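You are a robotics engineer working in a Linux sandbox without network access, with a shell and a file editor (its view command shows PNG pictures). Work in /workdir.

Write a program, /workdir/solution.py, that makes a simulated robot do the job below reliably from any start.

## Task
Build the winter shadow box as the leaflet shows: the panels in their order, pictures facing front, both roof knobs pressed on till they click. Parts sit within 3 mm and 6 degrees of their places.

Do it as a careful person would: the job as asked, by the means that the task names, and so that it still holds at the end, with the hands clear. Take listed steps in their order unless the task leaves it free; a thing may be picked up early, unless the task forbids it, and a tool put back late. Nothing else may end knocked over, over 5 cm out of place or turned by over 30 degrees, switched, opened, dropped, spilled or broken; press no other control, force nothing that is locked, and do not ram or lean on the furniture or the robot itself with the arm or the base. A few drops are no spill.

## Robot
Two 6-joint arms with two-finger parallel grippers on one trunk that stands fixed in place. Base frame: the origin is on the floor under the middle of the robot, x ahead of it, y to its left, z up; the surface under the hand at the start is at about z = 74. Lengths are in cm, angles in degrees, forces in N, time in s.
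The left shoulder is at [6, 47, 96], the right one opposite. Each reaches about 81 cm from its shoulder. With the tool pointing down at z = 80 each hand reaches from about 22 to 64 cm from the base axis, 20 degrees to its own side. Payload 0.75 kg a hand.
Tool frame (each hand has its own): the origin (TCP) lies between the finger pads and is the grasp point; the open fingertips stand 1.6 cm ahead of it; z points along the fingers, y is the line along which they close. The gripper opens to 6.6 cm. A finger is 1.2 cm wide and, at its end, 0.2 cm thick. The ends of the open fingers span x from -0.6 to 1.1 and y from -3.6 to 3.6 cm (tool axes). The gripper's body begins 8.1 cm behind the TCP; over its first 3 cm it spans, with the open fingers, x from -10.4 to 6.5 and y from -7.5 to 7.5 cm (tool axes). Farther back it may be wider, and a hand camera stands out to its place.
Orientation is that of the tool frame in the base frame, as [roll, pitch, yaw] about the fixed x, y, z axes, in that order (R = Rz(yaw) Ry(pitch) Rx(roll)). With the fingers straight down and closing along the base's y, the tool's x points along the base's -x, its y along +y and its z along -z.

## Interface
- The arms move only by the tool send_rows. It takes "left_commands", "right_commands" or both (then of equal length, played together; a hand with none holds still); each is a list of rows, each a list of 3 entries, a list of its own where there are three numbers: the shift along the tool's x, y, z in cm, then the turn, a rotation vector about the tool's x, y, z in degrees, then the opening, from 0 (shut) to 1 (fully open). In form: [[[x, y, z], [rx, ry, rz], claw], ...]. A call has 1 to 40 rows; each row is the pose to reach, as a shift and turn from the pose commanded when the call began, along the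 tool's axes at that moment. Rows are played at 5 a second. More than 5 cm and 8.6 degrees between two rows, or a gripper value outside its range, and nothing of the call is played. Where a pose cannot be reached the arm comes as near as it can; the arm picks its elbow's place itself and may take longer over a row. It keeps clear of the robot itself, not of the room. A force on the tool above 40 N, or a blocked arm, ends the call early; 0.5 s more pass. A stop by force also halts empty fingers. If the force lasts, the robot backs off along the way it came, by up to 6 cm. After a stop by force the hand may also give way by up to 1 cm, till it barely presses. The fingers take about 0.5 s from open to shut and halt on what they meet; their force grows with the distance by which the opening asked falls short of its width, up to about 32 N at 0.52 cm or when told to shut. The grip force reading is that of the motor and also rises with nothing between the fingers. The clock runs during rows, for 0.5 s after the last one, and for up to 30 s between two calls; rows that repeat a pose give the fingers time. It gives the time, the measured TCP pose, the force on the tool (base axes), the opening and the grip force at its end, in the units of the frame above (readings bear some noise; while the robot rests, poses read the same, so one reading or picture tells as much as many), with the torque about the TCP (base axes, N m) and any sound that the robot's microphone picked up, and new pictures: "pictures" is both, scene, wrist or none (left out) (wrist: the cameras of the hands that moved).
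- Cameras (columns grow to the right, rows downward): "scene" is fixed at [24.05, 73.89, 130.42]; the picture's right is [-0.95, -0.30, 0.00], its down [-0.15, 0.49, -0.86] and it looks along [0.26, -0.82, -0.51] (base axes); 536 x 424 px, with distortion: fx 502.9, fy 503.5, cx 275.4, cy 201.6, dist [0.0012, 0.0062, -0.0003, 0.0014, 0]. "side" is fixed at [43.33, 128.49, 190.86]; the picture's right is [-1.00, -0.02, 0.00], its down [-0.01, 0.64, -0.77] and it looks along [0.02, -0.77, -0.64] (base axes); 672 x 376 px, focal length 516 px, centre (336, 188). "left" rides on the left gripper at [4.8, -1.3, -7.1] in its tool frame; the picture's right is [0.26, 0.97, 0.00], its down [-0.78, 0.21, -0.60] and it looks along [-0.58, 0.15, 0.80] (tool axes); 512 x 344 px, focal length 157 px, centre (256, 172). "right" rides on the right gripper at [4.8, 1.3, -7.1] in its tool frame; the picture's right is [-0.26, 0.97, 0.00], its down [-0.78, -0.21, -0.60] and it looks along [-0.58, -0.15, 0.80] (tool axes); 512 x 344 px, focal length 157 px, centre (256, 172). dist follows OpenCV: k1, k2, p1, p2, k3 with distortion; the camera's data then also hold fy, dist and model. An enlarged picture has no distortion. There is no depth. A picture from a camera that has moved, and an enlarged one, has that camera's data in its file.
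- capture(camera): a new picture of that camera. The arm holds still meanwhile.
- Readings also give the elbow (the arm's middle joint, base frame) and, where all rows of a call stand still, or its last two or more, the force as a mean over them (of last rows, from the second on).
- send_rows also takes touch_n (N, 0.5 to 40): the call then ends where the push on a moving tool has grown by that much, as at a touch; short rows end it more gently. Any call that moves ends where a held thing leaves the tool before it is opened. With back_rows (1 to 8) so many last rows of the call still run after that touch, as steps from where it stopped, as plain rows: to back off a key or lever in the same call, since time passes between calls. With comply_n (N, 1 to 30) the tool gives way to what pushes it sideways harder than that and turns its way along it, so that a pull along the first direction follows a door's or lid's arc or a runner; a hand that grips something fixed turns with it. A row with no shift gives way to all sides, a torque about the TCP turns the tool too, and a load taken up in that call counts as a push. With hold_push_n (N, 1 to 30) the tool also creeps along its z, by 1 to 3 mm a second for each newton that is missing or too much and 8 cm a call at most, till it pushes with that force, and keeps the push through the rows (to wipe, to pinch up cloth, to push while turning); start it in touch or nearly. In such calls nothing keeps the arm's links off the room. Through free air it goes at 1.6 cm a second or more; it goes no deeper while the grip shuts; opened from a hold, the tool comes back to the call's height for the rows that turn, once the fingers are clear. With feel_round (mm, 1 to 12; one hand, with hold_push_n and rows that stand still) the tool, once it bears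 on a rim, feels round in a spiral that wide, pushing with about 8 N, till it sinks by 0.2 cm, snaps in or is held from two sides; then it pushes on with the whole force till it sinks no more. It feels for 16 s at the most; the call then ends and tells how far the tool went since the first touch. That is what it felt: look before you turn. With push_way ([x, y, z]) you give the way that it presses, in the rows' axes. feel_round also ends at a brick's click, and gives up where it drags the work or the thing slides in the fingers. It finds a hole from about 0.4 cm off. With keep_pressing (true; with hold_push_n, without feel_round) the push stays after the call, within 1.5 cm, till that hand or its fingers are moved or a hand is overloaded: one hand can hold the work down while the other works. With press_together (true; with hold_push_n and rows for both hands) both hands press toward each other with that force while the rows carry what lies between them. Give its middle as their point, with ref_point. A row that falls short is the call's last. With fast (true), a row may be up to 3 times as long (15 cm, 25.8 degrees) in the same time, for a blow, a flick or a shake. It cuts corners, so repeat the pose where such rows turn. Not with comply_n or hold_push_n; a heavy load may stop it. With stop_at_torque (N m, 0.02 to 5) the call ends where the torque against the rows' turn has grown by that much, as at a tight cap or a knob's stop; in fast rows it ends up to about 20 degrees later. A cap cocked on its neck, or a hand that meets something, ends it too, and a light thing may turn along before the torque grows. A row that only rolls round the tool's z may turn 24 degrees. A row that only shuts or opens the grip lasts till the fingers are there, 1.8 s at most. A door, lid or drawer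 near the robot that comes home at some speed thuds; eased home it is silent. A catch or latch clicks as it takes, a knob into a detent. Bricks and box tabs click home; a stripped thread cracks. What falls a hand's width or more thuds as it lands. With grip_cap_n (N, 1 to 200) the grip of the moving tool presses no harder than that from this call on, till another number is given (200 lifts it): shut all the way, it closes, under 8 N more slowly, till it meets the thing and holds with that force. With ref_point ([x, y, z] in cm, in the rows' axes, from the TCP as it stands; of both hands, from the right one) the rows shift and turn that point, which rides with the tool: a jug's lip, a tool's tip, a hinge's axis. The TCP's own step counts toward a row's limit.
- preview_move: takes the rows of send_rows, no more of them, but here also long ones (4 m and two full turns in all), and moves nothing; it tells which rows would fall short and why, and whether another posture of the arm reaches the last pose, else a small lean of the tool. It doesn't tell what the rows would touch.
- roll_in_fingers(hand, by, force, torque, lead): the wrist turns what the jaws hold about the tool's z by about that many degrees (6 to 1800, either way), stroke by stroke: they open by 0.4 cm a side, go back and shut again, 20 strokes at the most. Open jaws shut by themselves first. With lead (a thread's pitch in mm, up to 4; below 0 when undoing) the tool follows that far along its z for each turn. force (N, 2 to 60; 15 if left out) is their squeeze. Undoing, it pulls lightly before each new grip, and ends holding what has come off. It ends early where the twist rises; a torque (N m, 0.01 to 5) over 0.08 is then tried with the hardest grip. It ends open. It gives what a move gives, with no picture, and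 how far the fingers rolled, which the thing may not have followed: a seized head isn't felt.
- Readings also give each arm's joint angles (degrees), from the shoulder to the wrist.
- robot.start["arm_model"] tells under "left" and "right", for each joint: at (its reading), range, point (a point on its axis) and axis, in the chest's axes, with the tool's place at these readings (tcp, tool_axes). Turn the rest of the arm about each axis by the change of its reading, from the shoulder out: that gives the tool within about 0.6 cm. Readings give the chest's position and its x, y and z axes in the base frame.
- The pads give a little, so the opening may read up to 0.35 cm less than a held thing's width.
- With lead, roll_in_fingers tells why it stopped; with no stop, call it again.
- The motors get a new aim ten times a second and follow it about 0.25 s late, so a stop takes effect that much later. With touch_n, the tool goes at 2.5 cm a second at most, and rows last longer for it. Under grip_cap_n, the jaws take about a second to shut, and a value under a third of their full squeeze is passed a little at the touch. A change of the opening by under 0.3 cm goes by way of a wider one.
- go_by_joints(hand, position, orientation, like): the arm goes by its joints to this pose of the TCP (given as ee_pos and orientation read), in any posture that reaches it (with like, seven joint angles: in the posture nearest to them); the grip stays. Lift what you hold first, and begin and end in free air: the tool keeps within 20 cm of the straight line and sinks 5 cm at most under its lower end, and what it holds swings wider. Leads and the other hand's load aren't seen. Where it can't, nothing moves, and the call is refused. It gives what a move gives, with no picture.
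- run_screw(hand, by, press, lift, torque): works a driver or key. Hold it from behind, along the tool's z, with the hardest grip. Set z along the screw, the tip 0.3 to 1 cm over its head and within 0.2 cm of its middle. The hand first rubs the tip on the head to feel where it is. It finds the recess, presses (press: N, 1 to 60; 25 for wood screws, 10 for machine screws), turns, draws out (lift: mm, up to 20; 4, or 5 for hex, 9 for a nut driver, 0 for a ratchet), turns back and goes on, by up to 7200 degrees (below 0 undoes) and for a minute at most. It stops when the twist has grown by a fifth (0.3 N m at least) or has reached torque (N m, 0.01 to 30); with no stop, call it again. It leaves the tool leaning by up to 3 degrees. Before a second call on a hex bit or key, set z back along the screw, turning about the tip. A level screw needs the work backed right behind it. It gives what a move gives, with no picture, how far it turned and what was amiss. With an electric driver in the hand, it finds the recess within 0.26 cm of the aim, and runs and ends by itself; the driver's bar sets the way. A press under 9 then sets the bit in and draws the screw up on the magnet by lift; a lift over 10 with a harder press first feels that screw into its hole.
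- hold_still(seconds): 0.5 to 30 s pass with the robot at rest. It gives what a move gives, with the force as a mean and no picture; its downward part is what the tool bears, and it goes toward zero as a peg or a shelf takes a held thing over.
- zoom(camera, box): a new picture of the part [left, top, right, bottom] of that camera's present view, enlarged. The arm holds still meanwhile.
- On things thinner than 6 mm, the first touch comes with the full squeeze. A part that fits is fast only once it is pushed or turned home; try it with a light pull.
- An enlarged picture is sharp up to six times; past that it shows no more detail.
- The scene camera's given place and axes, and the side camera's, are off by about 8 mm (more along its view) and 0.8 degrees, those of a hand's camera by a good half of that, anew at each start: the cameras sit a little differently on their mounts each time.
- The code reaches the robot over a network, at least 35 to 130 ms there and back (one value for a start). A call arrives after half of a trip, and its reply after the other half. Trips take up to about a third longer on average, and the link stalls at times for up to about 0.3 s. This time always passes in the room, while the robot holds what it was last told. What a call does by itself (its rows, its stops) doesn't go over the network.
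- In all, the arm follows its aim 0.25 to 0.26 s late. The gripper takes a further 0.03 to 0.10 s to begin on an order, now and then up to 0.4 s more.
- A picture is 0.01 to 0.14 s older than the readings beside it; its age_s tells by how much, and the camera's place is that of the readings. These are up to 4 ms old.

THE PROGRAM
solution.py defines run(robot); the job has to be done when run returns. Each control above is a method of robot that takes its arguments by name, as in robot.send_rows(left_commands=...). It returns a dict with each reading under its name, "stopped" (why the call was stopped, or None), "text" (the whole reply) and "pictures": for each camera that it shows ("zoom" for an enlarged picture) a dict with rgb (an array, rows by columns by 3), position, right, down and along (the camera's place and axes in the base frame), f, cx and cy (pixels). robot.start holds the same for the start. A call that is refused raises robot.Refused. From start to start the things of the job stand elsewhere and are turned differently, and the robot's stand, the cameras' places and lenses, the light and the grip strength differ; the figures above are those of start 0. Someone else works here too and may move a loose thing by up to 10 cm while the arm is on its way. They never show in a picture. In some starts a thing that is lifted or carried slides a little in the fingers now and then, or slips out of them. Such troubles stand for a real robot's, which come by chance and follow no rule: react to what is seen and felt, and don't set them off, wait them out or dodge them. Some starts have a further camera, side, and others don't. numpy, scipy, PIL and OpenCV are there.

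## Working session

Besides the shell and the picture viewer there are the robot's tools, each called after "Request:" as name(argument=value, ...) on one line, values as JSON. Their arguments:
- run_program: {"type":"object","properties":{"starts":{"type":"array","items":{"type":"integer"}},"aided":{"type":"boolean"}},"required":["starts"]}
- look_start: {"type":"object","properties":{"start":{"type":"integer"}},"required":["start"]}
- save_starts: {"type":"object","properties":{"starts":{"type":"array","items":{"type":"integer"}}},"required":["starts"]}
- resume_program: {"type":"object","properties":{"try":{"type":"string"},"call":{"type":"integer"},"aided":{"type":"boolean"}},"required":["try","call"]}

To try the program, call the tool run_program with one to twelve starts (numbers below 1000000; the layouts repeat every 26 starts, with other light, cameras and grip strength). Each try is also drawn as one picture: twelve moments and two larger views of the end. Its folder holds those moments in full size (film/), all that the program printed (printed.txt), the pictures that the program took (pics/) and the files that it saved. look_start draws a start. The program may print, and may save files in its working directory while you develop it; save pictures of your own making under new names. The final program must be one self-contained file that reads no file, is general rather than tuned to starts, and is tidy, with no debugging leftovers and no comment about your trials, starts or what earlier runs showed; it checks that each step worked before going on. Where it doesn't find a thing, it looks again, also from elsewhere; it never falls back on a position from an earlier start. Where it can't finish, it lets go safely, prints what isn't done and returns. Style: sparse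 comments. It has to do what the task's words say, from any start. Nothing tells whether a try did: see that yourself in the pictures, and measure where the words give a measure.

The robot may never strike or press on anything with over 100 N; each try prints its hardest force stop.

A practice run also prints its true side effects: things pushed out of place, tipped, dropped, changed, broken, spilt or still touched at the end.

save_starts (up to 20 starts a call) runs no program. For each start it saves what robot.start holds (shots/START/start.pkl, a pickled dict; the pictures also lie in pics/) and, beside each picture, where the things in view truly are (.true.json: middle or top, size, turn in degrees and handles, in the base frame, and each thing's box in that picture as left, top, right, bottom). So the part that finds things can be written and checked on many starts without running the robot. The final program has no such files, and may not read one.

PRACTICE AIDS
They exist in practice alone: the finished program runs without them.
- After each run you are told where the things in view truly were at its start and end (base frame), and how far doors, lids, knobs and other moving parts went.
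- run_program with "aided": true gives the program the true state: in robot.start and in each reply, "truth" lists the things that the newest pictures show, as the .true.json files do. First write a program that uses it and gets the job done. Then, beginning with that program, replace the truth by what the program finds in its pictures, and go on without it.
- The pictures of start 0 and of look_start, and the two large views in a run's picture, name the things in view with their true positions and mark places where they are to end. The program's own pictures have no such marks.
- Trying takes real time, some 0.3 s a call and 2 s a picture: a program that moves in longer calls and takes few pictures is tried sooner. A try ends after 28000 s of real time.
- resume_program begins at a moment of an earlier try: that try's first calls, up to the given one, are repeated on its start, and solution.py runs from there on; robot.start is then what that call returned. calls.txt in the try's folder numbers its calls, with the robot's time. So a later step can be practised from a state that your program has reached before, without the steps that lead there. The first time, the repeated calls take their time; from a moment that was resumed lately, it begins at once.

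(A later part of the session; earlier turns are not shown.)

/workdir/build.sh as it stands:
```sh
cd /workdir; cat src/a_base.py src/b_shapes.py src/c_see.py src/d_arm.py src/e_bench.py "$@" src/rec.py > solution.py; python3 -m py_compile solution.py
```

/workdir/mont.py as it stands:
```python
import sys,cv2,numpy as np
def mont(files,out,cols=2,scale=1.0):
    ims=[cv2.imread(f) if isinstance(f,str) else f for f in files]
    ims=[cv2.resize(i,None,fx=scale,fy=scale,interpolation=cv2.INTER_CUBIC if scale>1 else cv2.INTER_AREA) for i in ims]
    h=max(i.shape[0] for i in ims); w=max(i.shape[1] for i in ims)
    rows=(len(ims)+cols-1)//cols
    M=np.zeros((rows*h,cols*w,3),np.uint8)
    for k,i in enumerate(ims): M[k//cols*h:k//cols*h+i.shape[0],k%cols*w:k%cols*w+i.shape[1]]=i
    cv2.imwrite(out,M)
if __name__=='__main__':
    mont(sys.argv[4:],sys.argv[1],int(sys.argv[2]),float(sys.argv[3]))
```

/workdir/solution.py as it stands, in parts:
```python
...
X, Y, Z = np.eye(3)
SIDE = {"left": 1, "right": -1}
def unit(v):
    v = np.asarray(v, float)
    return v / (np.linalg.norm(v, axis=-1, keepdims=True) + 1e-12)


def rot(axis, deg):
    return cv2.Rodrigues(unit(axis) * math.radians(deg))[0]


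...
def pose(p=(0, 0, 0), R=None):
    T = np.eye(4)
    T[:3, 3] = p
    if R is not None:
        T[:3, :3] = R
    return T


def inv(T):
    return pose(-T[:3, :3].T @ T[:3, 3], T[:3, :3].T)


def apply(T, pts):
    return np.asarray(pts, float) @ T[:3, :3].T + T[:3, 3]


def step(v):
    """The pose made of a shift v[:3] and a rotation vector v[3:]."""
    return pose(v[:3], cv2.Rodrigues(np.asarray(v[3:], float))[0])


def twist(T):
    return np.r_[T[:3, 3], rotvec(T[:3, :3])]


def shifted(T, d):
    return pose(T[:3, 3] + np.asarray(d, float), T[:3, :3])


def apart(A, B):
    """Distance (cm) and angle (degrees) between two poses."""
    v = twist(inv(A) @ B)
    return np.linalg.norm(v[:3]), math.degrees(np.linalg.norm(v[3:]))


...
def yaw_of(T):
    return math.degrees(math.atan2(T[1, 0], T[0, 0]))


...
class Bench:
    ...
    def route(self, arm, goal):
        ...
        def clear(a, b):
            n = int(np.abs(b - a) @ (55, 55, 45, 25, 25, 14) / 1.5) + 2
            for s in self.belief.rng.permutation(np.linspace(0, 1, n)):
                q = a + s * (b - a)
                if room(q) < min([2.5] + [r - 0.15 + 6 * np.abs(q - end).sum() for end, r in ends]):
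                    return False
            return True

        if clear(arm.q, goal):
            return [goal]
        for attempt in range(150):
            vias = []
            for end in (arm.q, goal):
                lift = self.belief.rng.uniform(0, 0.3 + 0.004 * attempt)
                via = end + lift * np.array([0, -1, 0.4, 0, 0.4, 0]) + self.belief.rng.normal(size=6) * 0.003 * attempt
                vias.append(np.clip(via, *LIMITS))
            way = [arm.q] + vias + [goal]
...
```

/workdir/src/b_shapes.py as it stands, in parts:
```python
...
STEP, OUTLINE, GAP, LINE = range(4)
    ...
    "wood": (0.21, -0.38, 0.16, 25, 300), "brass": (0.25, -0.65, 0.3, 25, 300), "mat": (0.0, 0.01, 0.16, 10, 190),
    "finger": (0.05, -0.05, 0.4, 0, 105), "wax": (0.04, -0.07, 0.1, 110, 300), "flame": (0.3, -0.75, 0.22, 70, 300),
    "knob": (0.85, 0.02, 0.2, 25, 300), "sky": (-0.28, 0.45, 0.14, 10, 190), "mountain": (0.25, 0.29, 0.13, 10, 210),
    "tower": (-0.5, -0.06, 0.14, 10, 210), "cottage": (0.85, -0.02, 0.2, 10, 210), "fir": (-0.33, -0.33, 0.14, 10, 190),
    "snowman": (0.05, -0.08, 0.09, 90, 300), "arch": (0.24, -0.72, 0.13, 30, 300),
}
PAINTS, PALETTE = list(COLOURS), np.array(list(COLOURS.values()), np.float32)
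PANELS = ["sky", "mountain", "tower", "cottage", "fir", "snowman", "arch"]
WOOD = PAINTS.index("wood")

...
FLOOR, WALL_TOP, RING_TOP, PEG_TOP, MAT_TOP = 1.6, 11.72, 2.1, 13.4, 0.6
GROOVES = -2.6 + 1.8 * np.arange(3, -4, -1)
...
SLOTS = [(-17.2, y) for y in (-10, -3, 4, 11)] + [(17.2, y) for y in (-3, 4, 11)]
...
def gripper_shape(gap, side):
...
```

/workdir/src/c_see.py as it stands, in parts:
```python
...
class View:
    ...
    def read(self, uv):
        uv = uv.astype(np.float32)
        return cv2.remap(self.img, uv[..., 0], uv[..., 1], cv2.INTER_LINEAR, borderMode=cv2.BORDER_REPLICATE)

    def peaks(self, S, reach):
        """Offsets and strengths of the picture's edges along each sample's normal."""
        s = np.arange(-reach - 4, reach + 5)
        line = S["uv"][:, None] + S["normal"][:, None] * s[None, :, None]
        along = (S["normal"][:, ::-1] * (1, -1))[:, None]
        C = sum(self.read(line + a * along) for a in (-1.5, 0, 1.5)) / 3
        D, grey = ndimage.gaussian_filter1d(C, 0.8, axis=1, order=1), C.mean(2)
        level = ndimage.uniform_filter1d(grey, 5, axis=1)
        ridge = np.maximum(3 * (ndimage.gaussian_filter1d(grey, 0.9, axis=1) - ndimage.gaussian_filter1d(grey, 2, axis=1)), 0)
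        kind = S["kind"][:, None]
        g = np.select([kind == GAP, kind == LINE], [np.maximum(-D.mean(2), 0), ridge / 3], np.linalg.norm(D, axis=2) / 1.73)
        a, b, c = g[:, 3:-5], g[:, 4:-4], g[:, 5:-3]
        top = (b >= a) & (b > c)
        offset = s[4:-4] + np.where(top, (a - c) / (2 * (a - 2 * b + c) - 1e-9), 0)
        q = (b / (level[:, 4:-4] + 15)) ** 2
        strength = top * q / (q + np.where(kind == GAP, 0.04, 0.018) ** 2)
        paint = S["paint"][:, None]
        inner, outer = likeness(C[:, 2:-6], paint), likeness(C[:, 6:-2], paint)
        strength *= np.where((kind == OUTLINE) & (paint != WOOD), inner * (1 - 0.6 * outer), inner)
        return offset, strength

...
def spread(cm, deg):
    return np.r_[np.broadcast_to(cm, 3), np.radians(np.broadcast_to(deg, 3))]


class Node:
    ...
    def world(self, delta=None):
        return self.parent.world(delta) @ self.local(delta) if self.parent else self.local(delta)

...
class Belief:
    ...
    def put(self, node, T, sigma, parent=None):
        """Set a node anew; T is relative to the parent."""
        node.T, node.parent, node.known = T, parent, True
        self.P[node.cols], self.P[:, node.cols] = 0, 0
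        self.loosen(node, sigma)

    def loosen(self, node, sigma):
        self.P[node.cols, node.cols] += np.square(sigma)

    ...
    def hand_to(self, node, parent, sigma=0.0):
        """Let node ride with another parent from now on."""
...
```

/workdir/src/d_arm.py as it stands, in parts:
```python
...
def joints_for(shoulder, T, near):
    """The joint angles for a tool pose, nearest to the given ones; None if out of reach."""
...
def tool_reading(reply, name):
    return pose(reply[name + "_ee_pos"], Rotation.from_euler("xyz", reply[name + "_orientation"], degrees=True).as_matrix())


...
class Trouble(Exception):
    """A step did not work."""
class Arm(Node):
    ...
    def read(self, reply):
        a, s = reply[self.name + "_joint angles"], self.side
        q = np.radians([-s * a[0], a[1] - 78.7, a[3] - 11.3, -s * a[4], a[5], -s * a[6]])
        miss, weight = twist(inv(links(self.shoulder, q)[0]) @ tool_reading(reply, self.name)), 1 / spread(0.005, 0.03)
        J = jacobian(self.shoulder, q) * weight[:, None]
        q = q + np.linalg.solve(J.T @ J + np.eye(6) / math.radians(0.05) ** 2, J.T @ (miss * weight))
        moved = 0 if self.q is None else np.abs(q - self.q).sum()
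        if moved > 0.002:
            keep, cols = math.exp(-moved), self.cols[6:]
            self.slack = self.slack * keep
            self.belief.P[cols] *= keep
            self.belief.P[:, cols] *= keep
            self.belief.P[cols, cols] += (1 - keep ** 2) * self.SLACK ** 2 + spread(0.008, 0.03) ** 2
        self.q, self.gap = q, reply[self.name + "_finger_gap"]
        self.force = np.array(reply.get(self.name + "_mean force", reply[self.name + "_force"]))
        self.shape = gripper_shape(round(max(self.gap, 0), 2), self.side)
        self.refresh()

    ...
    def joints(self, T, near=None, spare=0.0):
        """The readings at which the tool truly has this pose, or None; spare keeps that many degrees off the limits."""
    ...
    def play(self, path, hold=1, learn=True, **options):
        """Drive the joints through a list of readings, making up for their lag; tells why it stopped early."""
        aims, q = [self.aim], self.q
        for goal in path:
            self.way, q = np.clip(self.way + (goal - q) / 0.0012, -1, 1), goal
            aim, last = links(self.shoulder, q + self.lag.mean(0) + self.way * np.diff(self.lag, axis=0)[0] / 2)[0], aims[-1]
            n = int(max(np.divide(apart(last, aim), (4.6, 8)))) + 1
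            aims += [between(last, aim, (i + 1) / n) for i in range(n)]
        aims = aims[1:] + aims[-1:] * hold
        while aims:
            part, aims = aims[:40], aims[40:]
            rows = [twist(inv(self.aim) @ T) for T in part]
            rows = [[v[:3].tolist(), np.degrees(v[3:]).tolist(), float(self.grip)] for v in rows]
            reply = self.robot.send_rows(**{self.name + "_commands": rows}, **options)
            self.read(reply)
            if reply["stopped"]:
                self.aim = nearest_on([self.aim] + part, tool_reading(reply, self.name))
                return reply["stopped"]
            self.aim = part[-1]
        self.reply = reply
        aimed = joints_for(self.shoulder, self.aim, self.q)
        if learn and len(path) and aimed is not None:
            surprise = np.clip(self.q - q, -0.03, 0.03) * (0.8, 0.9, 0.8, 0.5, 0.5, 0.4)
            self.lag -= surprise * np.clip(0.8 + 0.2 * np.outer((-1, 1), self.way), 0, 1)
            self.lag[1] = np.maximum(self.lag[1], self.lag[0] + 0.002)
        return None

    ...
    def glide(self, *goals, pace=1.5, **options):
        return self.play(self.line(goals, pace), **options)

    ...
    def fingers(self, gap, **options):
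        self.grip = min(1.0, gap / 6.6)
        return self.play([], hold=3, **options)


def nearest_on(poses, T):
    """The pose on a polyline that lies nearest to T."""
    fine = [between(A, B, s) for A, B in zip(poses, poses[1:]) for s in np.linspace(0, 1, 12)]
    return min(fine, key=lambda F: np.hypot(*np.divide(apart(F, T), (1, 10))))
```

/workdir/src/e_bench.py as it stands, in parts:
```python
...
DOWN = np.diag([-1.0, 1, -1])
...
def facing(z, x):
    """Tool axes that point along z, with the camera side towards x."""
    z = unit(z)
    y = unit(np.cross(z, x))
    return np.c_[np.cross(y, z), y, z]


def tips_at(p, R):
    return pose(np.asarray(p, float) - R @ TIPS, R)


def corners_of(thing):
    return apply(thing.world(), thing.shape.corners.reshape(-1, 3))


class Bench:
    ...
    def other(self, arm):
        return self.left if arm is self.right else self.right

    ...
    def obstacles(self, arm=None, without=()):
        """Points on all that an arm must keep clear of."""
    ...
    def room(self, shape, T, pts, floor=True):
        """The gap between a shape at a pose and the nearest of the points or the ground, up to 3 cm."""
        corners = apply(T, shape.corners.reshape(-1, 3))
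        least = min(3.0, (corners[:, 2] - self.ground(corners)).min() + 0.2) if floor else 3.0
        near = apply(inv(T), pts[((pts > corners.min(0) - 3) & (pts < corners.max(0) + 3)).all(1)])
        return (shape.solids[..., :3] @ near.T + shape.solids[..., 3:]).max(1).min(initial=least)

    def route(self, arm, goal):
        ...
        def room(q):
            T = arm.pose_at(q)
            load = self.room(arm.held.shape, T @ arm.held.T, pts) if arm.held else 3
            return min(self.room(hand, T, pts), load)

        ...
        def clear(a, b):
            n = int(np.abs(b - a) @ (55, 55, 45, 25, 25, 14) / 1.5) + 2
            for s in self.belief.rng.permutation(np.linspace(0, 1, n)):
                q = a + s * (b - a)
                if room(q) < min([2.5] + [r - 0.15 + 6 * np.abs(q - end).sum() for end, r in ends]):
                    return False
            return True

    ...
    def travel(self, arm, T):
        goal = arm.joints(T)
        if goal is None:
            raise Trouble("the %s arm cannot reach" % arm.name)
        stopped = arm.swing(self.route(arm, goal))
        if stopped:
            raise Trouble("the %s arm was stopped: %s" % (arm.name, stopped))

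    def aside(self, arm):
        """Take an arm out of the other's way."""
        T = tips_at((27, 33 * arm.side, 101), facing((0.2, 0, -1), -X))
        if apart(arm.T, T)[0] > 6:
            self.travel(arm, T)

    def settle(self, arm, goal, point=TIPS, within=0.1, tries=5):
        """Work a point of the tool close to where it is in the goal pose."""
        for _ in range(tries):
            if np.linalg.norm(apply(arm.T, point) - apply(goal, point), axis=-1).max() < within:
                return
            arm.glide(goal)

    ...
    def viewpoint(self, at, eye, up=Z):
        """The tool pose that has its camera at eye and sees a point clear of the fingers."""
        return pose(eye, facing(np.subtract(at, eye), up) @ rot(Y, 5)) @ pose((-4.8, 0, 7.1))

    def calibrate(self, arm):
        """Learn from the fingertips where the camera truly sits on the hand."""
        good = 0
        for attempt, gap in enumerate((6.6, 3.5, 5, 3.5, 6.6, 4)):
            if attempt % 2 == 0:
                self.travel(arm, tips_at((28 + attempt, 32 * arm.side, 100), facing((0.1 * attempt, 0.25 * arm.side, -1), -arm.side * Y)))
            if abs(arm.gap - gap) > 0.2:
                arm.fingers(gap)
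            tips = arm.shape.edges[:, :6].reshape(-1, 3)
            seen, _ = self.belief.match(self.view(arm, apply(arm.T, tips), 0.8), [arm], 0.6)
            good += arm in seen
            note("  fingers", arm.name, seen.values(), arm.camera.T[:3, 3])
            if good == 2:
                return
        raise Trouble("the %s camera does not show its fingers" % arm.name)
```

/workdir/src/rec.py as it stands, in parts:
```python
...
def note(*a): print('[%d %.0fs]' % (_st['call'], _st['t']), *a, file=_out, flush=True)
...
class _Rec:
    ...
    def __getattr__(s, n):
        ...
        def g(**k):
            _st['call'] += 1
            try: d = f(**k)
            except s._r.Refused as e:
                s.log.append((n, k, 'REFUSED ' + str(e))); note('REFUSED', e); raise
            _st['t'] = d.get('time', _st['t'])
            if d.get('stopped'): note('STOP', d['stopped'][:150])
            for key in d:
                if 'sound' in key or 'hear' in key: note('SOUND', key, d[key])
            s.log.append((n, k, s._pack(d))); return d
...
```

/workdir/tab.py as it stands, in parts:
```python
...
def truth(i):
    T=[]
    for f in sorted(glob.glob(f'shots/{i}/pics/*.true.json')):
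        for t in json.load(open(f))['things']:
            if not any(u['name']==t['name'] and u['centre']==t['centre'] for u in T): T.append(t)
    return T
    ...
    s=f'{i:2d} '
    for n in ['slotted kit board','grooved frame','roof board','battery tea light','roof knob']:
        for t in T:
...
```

```bash
cd /workdir
cut -c1-260 runs/009_start2/notes.txt
```

```text
[2 4s]   fingers left dict_values([]) [ 4.73 -1.27 -7.09]
[4 6s]   fingers left dict_values([np.float64(0.8258178955916137)]) [ 5.46 -0.77 -8.  ]
[7 10s]   fingers left dict_values([np.float64(0.8891709857065437)]) [ 5.47 -0.79 -8.02]
[9 14s]   fingers right dict_values([np.float64(0.6435623058577067)]) [ 4.86  1.13 -6.81]
[11 16s]   fingers right dict_values([np.float64(0.6249976832211469)]) [ 4.87  1.14 -6.81]
[13 20s]   look left camera {'board': 0.87, 'frame': 0.89, 'sky panel': 0.94, 'mountain panel': 0.66, 'tower panel': 0.92, 'cottage panel': 0.87, 'snowman panel': 0.57, 'arch panel': 0.95, 'tea light': 0.71} MISSED ['fir panel']
[15 27s]   look left camera {'board': 0.83, 'frame': 0.88, 'roof': 0.83, 'sky panel': 0.9, 'tower panel': 0.95, 'cottage panel': 0.91, 'fir panel': 0.91, 'arch panel': 0.81, 'knob': 0.93} MISSED ['snowman panel']
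[15 27s] left [-0.1  -0.82  0.74 -0.53 -1.55  1.48] [0.11 0.13 0.14 0.   0.   0.  ]
[17 32s]   look right camera {'board': 0.9, 'frame': 0.89, 'roof': 0.87, 'sky panel': 0.9, 'mountain panel': 0.69, 'tower panel': 0.81, 'cottage panel': 0.93, 'snowman panel': 0.55, 'arch panel': 0.97, 'knob': 0.92} 
[19 38s]   look right camera {'board': 0.88, 'frame': 0.92, 'sky panel': 0.87, 'mountain panel': 0.8, 'tower panel': 0.89, 'cottage panel': 0.94, 'fir panel': 0.69} MISSED ['tea light', 'snowman panel']
[19 38s] right [-1.41 -0.92  0.75  3.85 -0.17  1.83] [0.11 0.12 0.12 0.   0.   0.  ]
[23 53s]   look left camera {'board': 0.83, 'frame': 0.75, 'sky panel': 0.82, 'tower panel': 0.95, 'arch panel': 0.8} 
[30 61s]   look left camera {'board': 0.75, 'frame': 0.85, 'sky panel': 0.58, 'tower panel': 0.98} 
[31 63s] gap 1.78 [ 20.15 -21.65  -0.8 ]
[32 64s] None
[33 64s]   look left camera {'board': 0.75, 'frame': 0.89, 'sky panel': 0.66} 
[34 64s] (0, 0, 0.8) [-0.16  0.13  0.24] [ -0.4   1.  -12.2] 1.78 [56.9  -1.83 75.05] [ 0.89  0.1  -0.52] [([56.9, -1.8, 81.5], -90.0, 1)]
[35 66s] None
[36 66s]   look left camera {'board': 0.76, 'frame': 0.88, 'sky panel': 0.63} 
[37 66s] (0, 0, 1.6) [-0.19  0.18  0.5 ] [ 15.7 -15.1 -11.9] 1.78 [56.78 -1.66 75.19] [ 1.75  0.39 -0.83] [([56.8, -1.8, 81.7], -91.0, 2)]
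[38 68s] STOP stopped in row 2 (left hand): the force on the tool passed its limit at 40 N (the readings are from after the stop); the commanded pose is now the mea
[38 68s] stopped in row 2 (left hand): the force on the tool passed its limit at 40 N (the readings are from after the stop); the commanded pose is now the measured one
[39 68s]   look left camera {'board': 0.75, 'frame': 0.88, 'sky panel': 0.73} 
[40 68s] (-8, 0, 1.6) [-0.71  0.23  0.38] [-20.1  21.9  -1.1] 1.78 [56.31 -1.63 75.09] [ 1.65 -0.03 -1.05] [([56.3, -1.7, 81.6], -91.0, 2)]
[41 74s] None
[42 74s]   look left camera {'board': 0.73, 'frame': 0.87} MISSED ['tea light']
[43 74s] (-20, 1, 1.6) [-19.37   1.54  -0.18] [  9.5 -16.6  -9.8] 1.78 [38.13 -0.37 74.76] [ 1.02 -2.44  0.17] [([37.8, -0.4, 81.2], -89.0, 3)]
[44 78s] None
[45 78s]   look left camera {'frame': 0.87, 'tower panel': 0.68} MISSED ['board']
[46 78s] (-27, 2, 1.0) [-26.98   2.41   0.18] [  5.4 -15.2 -12.3] 1.78 [30.35  0.54 75.02] [ 1.81 -2.34 -1.19] [([29.9, 0.3, 81.5], -91.0, 3)]
[49 83s]   look left camera {'board': 0.64, 'frame': 0.84, 'sky panel': 0.55, 'arch panel': 0.85} MISSED ['tower panel']
[51 86s]   look left camera {'board': 0.49, 'frame': 0.74, 'roof': 0.62, 'sky panel': 0.92, 'tower panel': 0.59, 'fir panel': 0.78, 'arch panel': 0.73, 'knob': 0.93} MISSED ['tea light']
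[52 86s] [29.95 -0.15 74.28] -91.17483413054083 [([29.9, -0.2, 80.7], -91.0, 0)]
```

```bash
cd /workdir && ls runs/009_start2/o*.jpg | wc -l; python3 mont.py v/a.png 4 0.7 runs/009_start2/o*.jpg
```

```text
18
```

View /workdir/v/a.png

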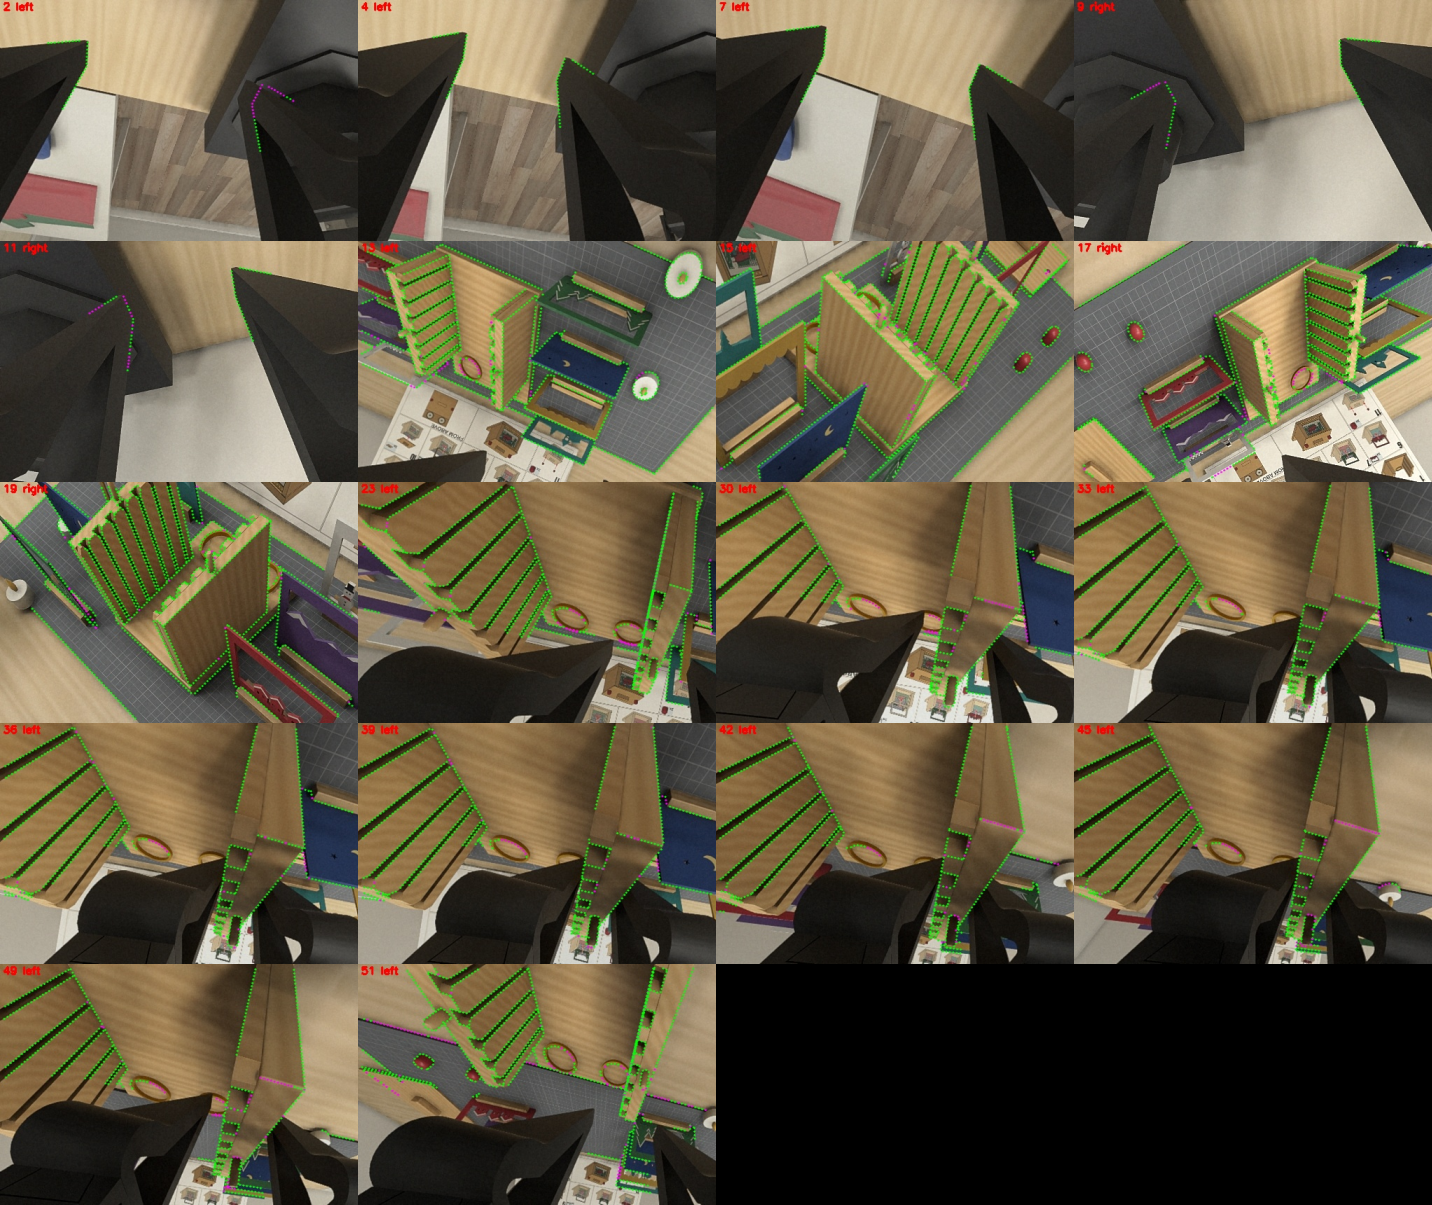

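```bash
cd /workdir && python3 - <<'E'
s=open('src/b_shapes.py').read()
s=s.replace('"wax": (0.04, -0.07, 0.1, 110, 300)','"wax": (0.05, -0.09, 0.13, 80, 300)').replace('"snowman": (0.05, -0.08, 0.09, 90, 300)','"snowman": (0.05, -0.08, 0.12, 70, 300)')
open('src/b_shapes.py','w').write(s)
s=open('src/c_see.py').read()
s=s.replace('''        strength *= np.where((kind == OUTLINE) & (paint != WOOD), inner * (1 - 0.6 * outer), inner)
''','''        darker = np.clip(8 * (grey[:, 6:-2] - grey[:, 2:-6]) / (level[:, 4:-4] + 15), -1, 1)
        alike = outer * np.where(PALE[paint], 1 - np.maximum(-darker, 0), 1)
        strength *= np.where((kind == OUTLINE) & (paint != WOOD), inner * (1 - 0.6 * alike), inner)
''')
open('src/c_see.py','w').write(s)
s=open('src/b_shapes.py').read()
s=s.replace('WOOD = PAINTS.index("wood")','WOOD, PALE = PAINTS.index("wood"), np.isin(PAINTS, ("wax", "snowman"))')
open('src/b_shapes.py','w').write(s)
s=open('src/d_arm.py').read()
s=s.replace('''                self.aim = nearest_on([self.aim] + part, tool_reading(reply, self.name))
''','''                T = tool_reading(reply, self.name)
                self.aim = T if "measured one" in reply["stopped"] else nearest_on([self.aim] + part, T)
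''')
s=s.replace('''(1 - keep ** 2) * self.SLACK ** 2 + spread(0.008, 0.03) ** 2''','''(1 - keep ** 2) * self.SLACK ** 2 + spread(0.008, 0.03) ** 2''')
open('src/d_arm.py','w').write(s)
s=open('src/e_bench.py').read()
s=s.replace('''tips_at((28 + attempt, 32 * arm.side, 100), facing((0.1 * attempt, 0.25 * arm.side, -1), -arm.side * Y))''','''tips_at((30 + attempt, 36 * arm.side, 92), facing((0.1 * attempt, 0.1 * arm.side, -1), arm.side * Y))''').replace("[arm], 0.6)","[arm], 0.75)")
open('src/e_bench.py','w').write(s)
E
cat > src/f_job.py <<'E'


# ---------------------------------------------------------------- grips

class Grip:
    """One way to hold a thing: the tool's pose in the thing's axes."""

    def __init__(self, cost, point, R, gap, askew=0):
        self.cost, self.gap, self.arm = cost, gap, None
        self.tool, self.snug = tips_at(point, R @ rot(X, askew)), tips_at(point, R)


def leaning(heading, tilt):
    """Tool axes that point down, tilted towards a heading; the camera is on the heading's side."""
    return rot(Z, heading + 180) @ rot(Y, tilt) @ DOWN


def panel_grips():
    return [Grip(abs(tilt - 35) / 20 + abs(x - 1.5) / 3 + abs(askew) / 3, (-x * math.cos(math.radians(heading)), 0, 9.2), leaning(heading, tilt), 3, askew)
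            for heading in (0, 180) for tilt in range(20, 66, 5) for x in (0, 1.5, 3, 4.5) for askew in range(-32, 33, 4)]


def round_grips(height, gap):
    return [Grip(abs(tilt) / 10 + 0.5 * (tilt < 0), (0, 0, height + 0.5 * abs(math.sin(math.radians(tilt)))), leaning(heading, tilt), gap)
            for heading in range(0, 360, 15) for tilt in (0, 8, -8, 16, -16, 25, -25, 35, -35, 45, -45, 55, -55)]


def roof_grips():
    return [Grip(abs(tilt - 10) / 15 + abs(askew) / 3, (0, 0, 1.0 + 0.4 * abs(math.sin(math.radians(tilt)))), leaning(heading, tilt), 4.2, askew)
            for heading in (0, 180) for tilt in range(-50, 51, 10) for askew in range(-28, 29, 4)]


def frame_grips():
    return [Grip(abs(tilt - 15) / 30 + abs(y + 2.6) / 2, (x, y, 8), leaning(heading, tilt), 4.6)
            for x in (-6.8, 6.8) for y in (-6.2, -4.4, -2.6, -0.8, 1) for heading in (90, 270) for tilt in range(-45, 46, 15)]


def strain(q):
    """How awkward a posture is; a stretched arm feels its own friction as a large force."""
    bend, roll, pitch = np.degrees(q[2:5])
    return (max(0, 60 - bend) / 12) ** 2 + (max(0, 35 - pitch) / 12) ** 2 + (max(0, abs(roll) - 60) / 30) ** 2


def backed(T, cm):
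    """A tool pose drawn back and up."""
    return shifted(T, cm * unit(Z - T[:3, 2]))


# ---------------------------------------------------------------- the job

class Job(Bench):

    def fits(self, arm, T, gap, pts, margin, lift=5):
        """Whether the hand can come down to a pose, and leave it again."""
        shape = gripper_shape(gap, arm.side)
        return (all(arm.joints(P, spare=3) is not None for P in (T, backed(T, lift)))
                and all(self.room(shape, backed(T, cm), pts) > margin for cm in (0, lift / 3, lift)))

    def choose(self, thing, grips, also=lambda arm, grip: 0, arms=None):
        """The best grip that can be taken; also gives the added cost of using it, or None."""
        W, options = thing.world(), []
        for arm in arms or self.arms:
            pts = self.obstacles(arm, [self.other(arm)])
            for grip in grips:
                q = arm.joints(W @ grip.tool, spare=4)
                if q is not None:
                    options.append((grip.cost + strain(q), arm, grip, pts))
        best, least = None, np.inf
        for cost, arm, grip, pts in sorted(options, key=lambda o: o[0]):
            if cost >= least:
                break
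            more = also(arm, grip)
            if more is not None and cost + more < least and self.fits(arm, W @ grip.tool, grip.gap, pts, 0.5):
                best, least, grip.arm = grip, cost + more, arm
        note("choose", thing.name, best and (best.arm.name, round(least, 1), best.tool[:3, 3], best.tool[:3, 2], np.degrees(best.arm.joints(W @ best.tool))))
        return best

    def sight(self, arm, thing):
        if thing not in self.look(arm, corners_of(thing), 2.5):
            raise Trouble("the %s is not where it was" % thing.name)

    def take(self, thing, grip, squeeze=200):
        arm = grip.arm
        self.aside(self.other(arm))
        arm.grip = grip.gap / 6.6
        self.travel(arm, backed(thing.world() @ grip.tool, 5))
        self.sight(arm, thing)
        arm.glide(backed(thing.world() @ grip.tool, 2.2), pace=1)
        self.sight(arm, thing)
        arm.glide(thing.world() @ grip.tool, pace=0.8)
        self.settle(arm, thing.world() @ grip.tool, within=0.15)
        before = inv(arm.T) @ thing.world()
        arm.fingers(0, grip_cap_n=squeeze)
        note("take", thing.name, "gap", arm.gap, "off", twist(grip.tool @ before) * np.r_[1, 1, 1, 57, 57, 57], arm.force)
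        held = inv(grip.snug) @ grip.tool @ before
        held[1, 3] = inv(grip.snug)[1, 3]
        self.belief.put(thing, held, spread(0.2, 2), arm)
        arm.held = thing
        return arm

    def watch(self, arm, at):
        """Bring the other hand's camera to where it sees the work."""
        watcher, at = self.other(arm), apply(self.frame.world(), at)
        pts, shape = self.obstacles(watcher), gripper_shape(6.6, watcher.side)
        for far, rise, turn in ((f, r, t) for f in (27, 31, 36) for r in (35, 45, 55) for t in (25, 40, 10)):
            way = rot(Z, -watcher.side * turn) @ rot(X, watcher.side * rise) @ (watcher.side * Y)
            T = self.viewpoint(at, at + far * way)
            if watcher.joints(T, spare=3) is not None and self.room(shape, T, pts) > 2.6:
                watcher.grip = 1.0
                if apart(watcher.T, T)[0] > 3:
                    self.travel(watcher, T)
                return watcher
        raise Trouble("no place to watch from")

    def miss(self, thing, place, keys):
        return apply(inv(self.frame.world()) @ thing.world(), keys) - apply(place, keys)

    def check(self, thing, pts):
        """Look at a thing at the frame with both hands' cameras."""
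        seen = [thing in self.look(arm, apply(self.frame.world(), pts)) for arm in self.arms]
        if not any(seen):
            raise Trouble("the %s is not to be seen" % thing.name)

    def bring(self, arm, place, **options):
        return arm.glide(self.frame.world() @ place @ inv(arm.held.T), **options)

    def align(self, arm, place, keys, within, pts):
        """Hold a thing at a place in the frame's axes, so that its key points are that close."""
        for look in range(4):
            for move in range(7):
                if (np.abs(self.miss(arm.held, place, keys)) < within).all():
                    break
                self.bring(arm, place)
            note("align", look, move, self.miss(arm.held, place, keys).ravel())
            if look and not move:
                return
            self.belief.loosen(arm.held, spread(0.02, 0.15))
            self.check(arm.held, pts)

    def let_go(self, arm, gap, parent, sigma):
        thing = arm.held
        arm.fingers(gap)
        self.belief.hand_to(thing, parent, sigma)
        arm.held = None

    def insert(self, panel, y):
        def at(height):
            return pose((0, y, height))

        frame = self.frame
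        pts = self.obstacles(None, [panel])

        def lowest(arm, tool):
            shape = gripper_shape(1.2, arm.side)
            return next((h for h in np.arange(FLOOR + 0.3, 7, 0.3) if self.room(shape, frame.world() @ at(h) @ tool, pts) > 0.45), None)

        def also(arm, grip):
            qs = [arm.joints(frame.world() @ at(h) @ grip.snug, spare=4) for h in (FLOOR, PEG_TOP + 2)]
            h = None if any(q is None for q in qs) else lowest(arm, grip.snug)
            return h and (h - FLOOR) / 2 + max(map(strain, qs))

        grip = self.choose(panel, panel_grips(), also)
        arm = self.take(panel, grip)
        note("lift", arm.glide(shifted(arm.T, (0, 0, 3.5)), pace=0.6), arm.force)
        self.belief.loosen(panel, spread(0.2, 3))
        self.sight(arm, panel)
        note("in hand", twist(grip.snug @ panel.T) * np.r_[1, 1, 1, 57, 57, 57], truly(self, panel))
        self.travel(arm, frame.world() @ at(PEG_TOP + 2) @ inv(panel.T))
        self.watch(arm, (0, y, 14))
        feet = np.array([(-6.4, 0, 0), (6.4, 0, 0), (0, 0, 10)])
        scene = [(x, y + d, z) for x in (-7.7, 7.7) for d in (-3, 3) for z in (8, 23)]
        self.belief.loosen(panel, spread(0.2, 2))
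        self.check(panel, scene)
        note("in hand", twist(grip.snug @ panel.T) * np.r_[1, 1, 1, 57, 57, 57])
        self.align(arm, at(WALL_TOP + 0.7), feet, np.array([(0.15, 0.12, 0.3)] * 2 + [(0.25, 0.2, 0.3)]), scene)
        note("down", self.bring(arm, at(WALL_TOP - 1.8), pace=0.5), self.miss(panel, at(WALL_TOP - 1.8), feet).ravel(), arm.force)
        self.belief.loosen(panel, spread(0.2, 2))
        self.belief.loosen(frame, spread((0.1, 0.1, 0), (0, 0, 0.5)))
        self.check(panel, scene)
        note("entered", self.miss(panel, at(WALL_TOP - 1.8), feet).ravel(), truly(self, panel))
        h = lowest(arm, inv(panel.T))
        note("down", h, self.bring(arm, at(h), pace=0.8), self.miss(panel, at(h), feet).ravel(), arm.force)
        self.let_go(arm, 1.2, frame, 0)
        arm.glide(backed(arm.T, 6))
        self.belief.put(panel, at(FLOOR), spread((0.05, 0.02, 0.7), (0.1, 0.3, 0.1)), frame)
        self.belief.loosen(frame, spread((0.3, 0.3, 0), (0, 0, 1.5)))
        self.check(panel, [(x, y + d, z) for x in (-7.7, 7.7) for d in (-5, 5) for z in (4, 13)])
        note("seated", panel.T[:3, 3], truly(self, panel), truly(self, frame))
E
cat >> src/rec.py <<'E'
def truly(b, node):
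    T = _st.get('truth') or []
    key = {'tea light': 'light', 'frame': 'frame', 'roof': 'roof board'}.get(node.name, node.name)
    c = corners_of(node); mid = apply(node.world(), (0, 0, node.shape.corners[..., 2].max() / 2))
    return 'est', mid, round(yaw_of(node.world()), 1), 'true', [(t['centre'], t['yaw'], t['tilt']) for t in T if key in t['name']]
def checkpoint(b):
    N = b.belief.nodes
    def plain(n): return {k: ('node', N.index(v)) if isinstance(v, Node) else v for k, v in vars(n).items() if k not in ('robot', 'belief', 'shape', 'lens', 'reply')}
    _pk.dump(([plain(n) for n in N], b.belief.P), open('ck%d.pkl' % _st['call'], 'wb')); note('CHECKPOINT')
def restore(b, S, call):
    N = b.belief.nodes; _st['call'] = call
    for n, d in zip(N, S[0]):
        for k, v in d.items(): setattr(n, k, N[v[1]] if isinstance(v, tuple) and v and isinstance(v[0], str) and v[0] == 'node' else v)
    b.belief.P = S[1]
    for a in b.arms: a.read(b.robot.start)
E
sed -i "s/            if d.get('stopped'): note/            if d.get('truth'): _st['truth'] = d['truth']\n            if d.get('stopped'): note/" src/rec.py
cat > src/x_explore.py <<'E'

def from_truth(b, T):
    B=b.belief; L=list(b.lights); K=list(b.knobs)
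    for t in sorted(T,key=lambda t:'kit board' not in t['name']):
        n=t['name']; c=np.array(t['centre'])-(0,0,74)
        def P(dz): return pose(c-(0,0,dz),rot(Z,t['yaw']))
        if 'kit board' in n: B.put(b.board,P(.5),spread((.5,.5,0),(0,0,1)),b.table)
        elif 'frame' in n: B.put(b.frame,P(6.75),spread(.5,2),b.table)
        elif 'panel' in n:
            l=(inv(b.board.T)@P(5))[:2,3]; s=min(SLOTS,key=lambda s:np.linalg.norm(s-l))
            B.put(b.panels[PANELS.index(n.split()[0])],pose(s+(0,)),spread((.15,.05,0.02),(2.5,.1,.4)),b.board)
        elif 'roof board' in n: B.put(b.roof,P(1.15),spread(.5,2),b.table)
        elif 'light' in n: B.put(L.pop(),P(1.85),spread((.5,.5,.1),(2,2,0)),b.table)
        elif 'knob' in n: B.put(K.pop(),P(1),spread((.5,.5,.1),(1,1,0)),b.table)
def run(robot):
    b=Job(robot); B=b.belief
    from_truth(b,robot.start['truth'])
    for arm in b.arms: b.calibrate(arm)
    for arm in b.arms:
        b.travel(arm,b.viewpoint((55,12*arm.side,78),(33,22*arm.side,116),-X))
        b.look(arm,[(42,-5*arm.side,75),(66,30*arm.side,80)],3)
        b.travel(arm,b.viewpoint((55,5*arm.side,78),(40,28*arm.side,108),Z))
        b.look(arm,corners_of(b.frame),3)
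    checkpoint(b)
    F=b.frame; g=b.choose(F,frame_grips()); arm=b.take(F,g); T0=arm.T.copy()
    for d in ((0,0,2),(0,0,3.5),(-8,0,3.5),(-20,1,3.5),(-27,2,2.5)):
        for i in range(3):
            if not arm.glide(shifted(T0,d),pace=1,learn=False): break
        note(d,arm.T[:3,3]-T0[:3,3],arm.force,arm.gap); robot.capture(camera='side'); note(truly(b,F))
    arm.glide(shifted(T0,(-27,2,-.6)),pace=.5,learn=False); b.let_go(arm,4.6,b.table,0)
    B.put(F,pose((*F.T[:2,3],0),rot(Z,yaw_of(F.T))),spread((.8,.8,.01),(.02,.02,3)),b.table)
    b.sight(arm,F); arm.glide(backed(arm.T,8)); b.sight(arm,F); note(truly(b,F))
    checkpoint(b)
    for p,y in list(zip(b.panels,GROOVES))[:3]:
        b.insert(p,y); checkpoint(b)
E
sh build.sh src/f_job.py src/x_explore.py
cat > fake.py <<'E'
# kinematic dry run without pictures: checks the planning code
import pickle,sys,os,numpy as np,time
os.makedirs('/tmp/dry',exist_ok=True)
from tab import truth
st=int(sys.argv[1]); start=pickle.load(open(f'shots/{st}/start.pkl','rb')); start['truth']=truth(st)
src=open('solution.py').read(); os.chdir('/tmp/dry'); G={}; exec(src,G); globals().update({k:v for k,v in G.items() if not k.startswith('__')})
class Fake:
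    class Refused(Exception): pass
    def __init__(s):
        s.start=start; s.r={k:v for k,v in start.items() if k!='truth'}; s.r['pictures']={}; s.C={h:tool_reading(start,h) for h in SIDE}; s.q={h:None for h in SIDE}
    def send_rows(s,**k):
        for h,sd in SIDE.items():
            rows=k.get(h+'_commands')
            if not rows: continue
            assert len(rows)<=40; prev=np.eye(4)
            for a in rows:
                T=step(np.r_[a[0],np.radians(a[1])]); d=apart(prev,T); assert d[0]<5 and d[1]<8.6,d; prev=T
            s.C[h]=T=s.C[h]@prev; q=joints_for(np.array([6,47*sd,96.]),T,np.array([-.7*sd,-1,1,0,1,0])); q=np.degrees(q)
            s.r=dict(s.r); s.r[h+'_ee_pos']=T[:3,3].tolist(); s.r[h+'_orientation']=Rotation.from_matrix(T[:3,:3]).as_euler('xyz',degrees=True).tolist()
            s.r[h+'_joint angles']=[-sd*q[0],q[1]+78.7,0,q[2]+11.3,-sd*q[3],q[4],-sd*q[5]]; s.r[h+'_finger_gap']=6.6*a[2]; s.r['time']+=.2*len(rows)+.5
        return s.r
    def capture(s,**k): return s.r
G['Bench'].calibrate=lambda s,a:None
G['Bench'].look=lambda s,a,p=None,m=1:{n:1 for n in s.things}
G['run'](Fake())
print(''.join(l[:200] for l in open('notes.txt') if any(w in l for w in sys.argv[2:])))
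E
python3 fake.py 2 choose down
```

```text
Traceback (most recent call last):
  File "<string>", line 1247, in run
  File "<string>", line 1197, in run
  File "<string>", line 1070, in take
  File "<string>", line 925, in travel
  File "<string>", line 919, in route
Trouble: no free way for the right arm

cpu 9 wall 10
[4 15s] choose frame ('right', 1.4, array([ 6.8 , -5.56,  9.18]), array([ 0.  ,  0.5 , -0.87]), array([  47.05,  -35.22,   60.07,  -29.66,   47.7 , -116.1 ]))
```

```bash
cd /workdir && wc -l src/*.py solution.py | tail -12; python3 - <<'E'
s=open('/workdir/solution.py').read()
s=s.replace('''        if clear(arm.q, goal):''','''        note("dbg",[round(r,2) for _,r in ends],np.degrees(arm.q),np.degrees(goal),np.array([room(arm.q+s*(goal-arm.q)) for s in np.linspace(0,1,15)]))
        if clear(arm.q, goal):''')
open('/workdir/solution.py','w').write(s)
E
python3 fake.py 2 dbg >/dev/null; grep dbg /tmp/dry/notes.txt | tail -3
```

```text
    70 src/a_base.py
   218 src/b_shapes.py
   343 src/c_see.py
   187 src/d_arm.py
   166 src/e_bench.py
   188 src/f_job.py
    58 src/rec.py
    35 src/x_explore.py
  1265 solution.py
  2530 total
[3 10s] dbg [np.float64(3.0), np.float64(3.0)] [ 39.3  -84.23  77.01  -5.39  67.41  43.13] [ 17.14 -87.25 113.71  53.19  36.05 103.44] [3. 3. 3. 3. 3. 3. 3. 3. 3. 3. 3. 3. 3. 3. 3.]
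[4 15s] dbg [np.float64(3.0), np.float64(3.0)] [ -17.06  -87.43  113.75  -53.61   35.81 -103.77] [ -39.12 -104.46  110.91    7.37   74.86  -40.51] [3. 3. 3. 3. 3. 3. 3. 3. 3. 3. 3. 3. 3. 3. 3.]
[5 20s] dbg [np.float64(3.0), np.float64(2.23)] [ 17.1  -87.41 113.73  53.61  35.8  103.78] [  48.11  -40.92   60.73  -27.95   52.58 -118.14] [3.   3.   3.   3.   3.   3.   3.   3.   3.   3.   3.   3.   2.16 1.59 2.23]
```

```bash
cd /workdir && python3 - <<'E'
s=open('src/e_bench.py').read()
s=s.replace("min([2.5] + [r - 0.15 + 6 * np.abs(q - end).sum() for end, r in ends])","min([2.2] + [min(0.65 * r, r - 0.1) + 3 * np.abs(q - end).sum() for end, r in ends])")
open('src/e_bench.py','w').write(s)
s=open('src/f_job.py').read()
s=s.replace("self.travel(arm, backed(thing.world() @ grip.tool, 5))","self.travel(arm, backed(thing.world() @ grip.tool, 8 if thing is self.frame else 5))")
open('src/f_job.py','w').write(s)
E
sh build.sh src/f_job.py src/x_explore.py; python3 fake.py 2 choose down
```

```text
cpu 2 wall 2
[4 15s] choose frame ('right', 1.4, array([ 6.8 , -5.56,  9.18]), array([ 0.  ,  0.5 , -0.87]), array([  47.05,  -35.22,   60.07,  -29.66,   47.7 , -116.1 ]))
[26 53s] choose sky panel ('left', np.float64(0.2), array([-2.76,  0.  , 10.27]), array([ 0.57, -0.  , -0.82]), array([-20.7 , -40.01,  68.74, -40.84,  55.14, -88.47]))
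[38 83s] down None [-0.   -0.02 -0.03 -0.   -0.03 -0.03 -0.   -0.02 -0.03] [0.3 0.1 0.1]
[39 86s] down 1.9000000000000001 None [-0.01 -0.01 -0.01 -0.01 -0.01 -0.01 -0.01 -0.01 -0.01] [0.3 0.1 0.1]
[41 88s] choose mountain panel ('right', np.float64(1.7), array([ 2.76, -0.  , 10.27]), array([-0.57,  0.  , -0.82]), array([ 14.25, -28.89,  47.42,  37.22,  66.78,  90.56]))
[51 112s] down None [ 0.01 -0.04 -0.04  0.01 -0.03 -0.04  0.01 -0.03 -0.04] [ 0.5  0.  -0.5]
[52 115s] down 2.5 None [ 0.01 -0.02 -0.02  0.01 -0.02 -0.02  0.01 -0.01 -0.02] [ 0.5  0.  -0.5]
[54 118s] choose tower panel ('left', np.float64(9.4), array([-2.79, -0.55, 10.08]), array([ 0.6 ,  0.34, -0.72]), array([-17.68, -25.68,  45.53, -43.09,  43.66, -90.05]))
[64 142s] down None [-0.03 -0.02 -0.05 -0.03 -0.03 -0.06 -0.02 -0.02 -0.06] [0.3 0.1 0.1]
[65 145s] down 2.5 None [-0.02 -0.01 -0.02 -0.02 -0.02 -0.03 -0.01 -0.01 -0.03] [0.3 0.1 0.1]
```

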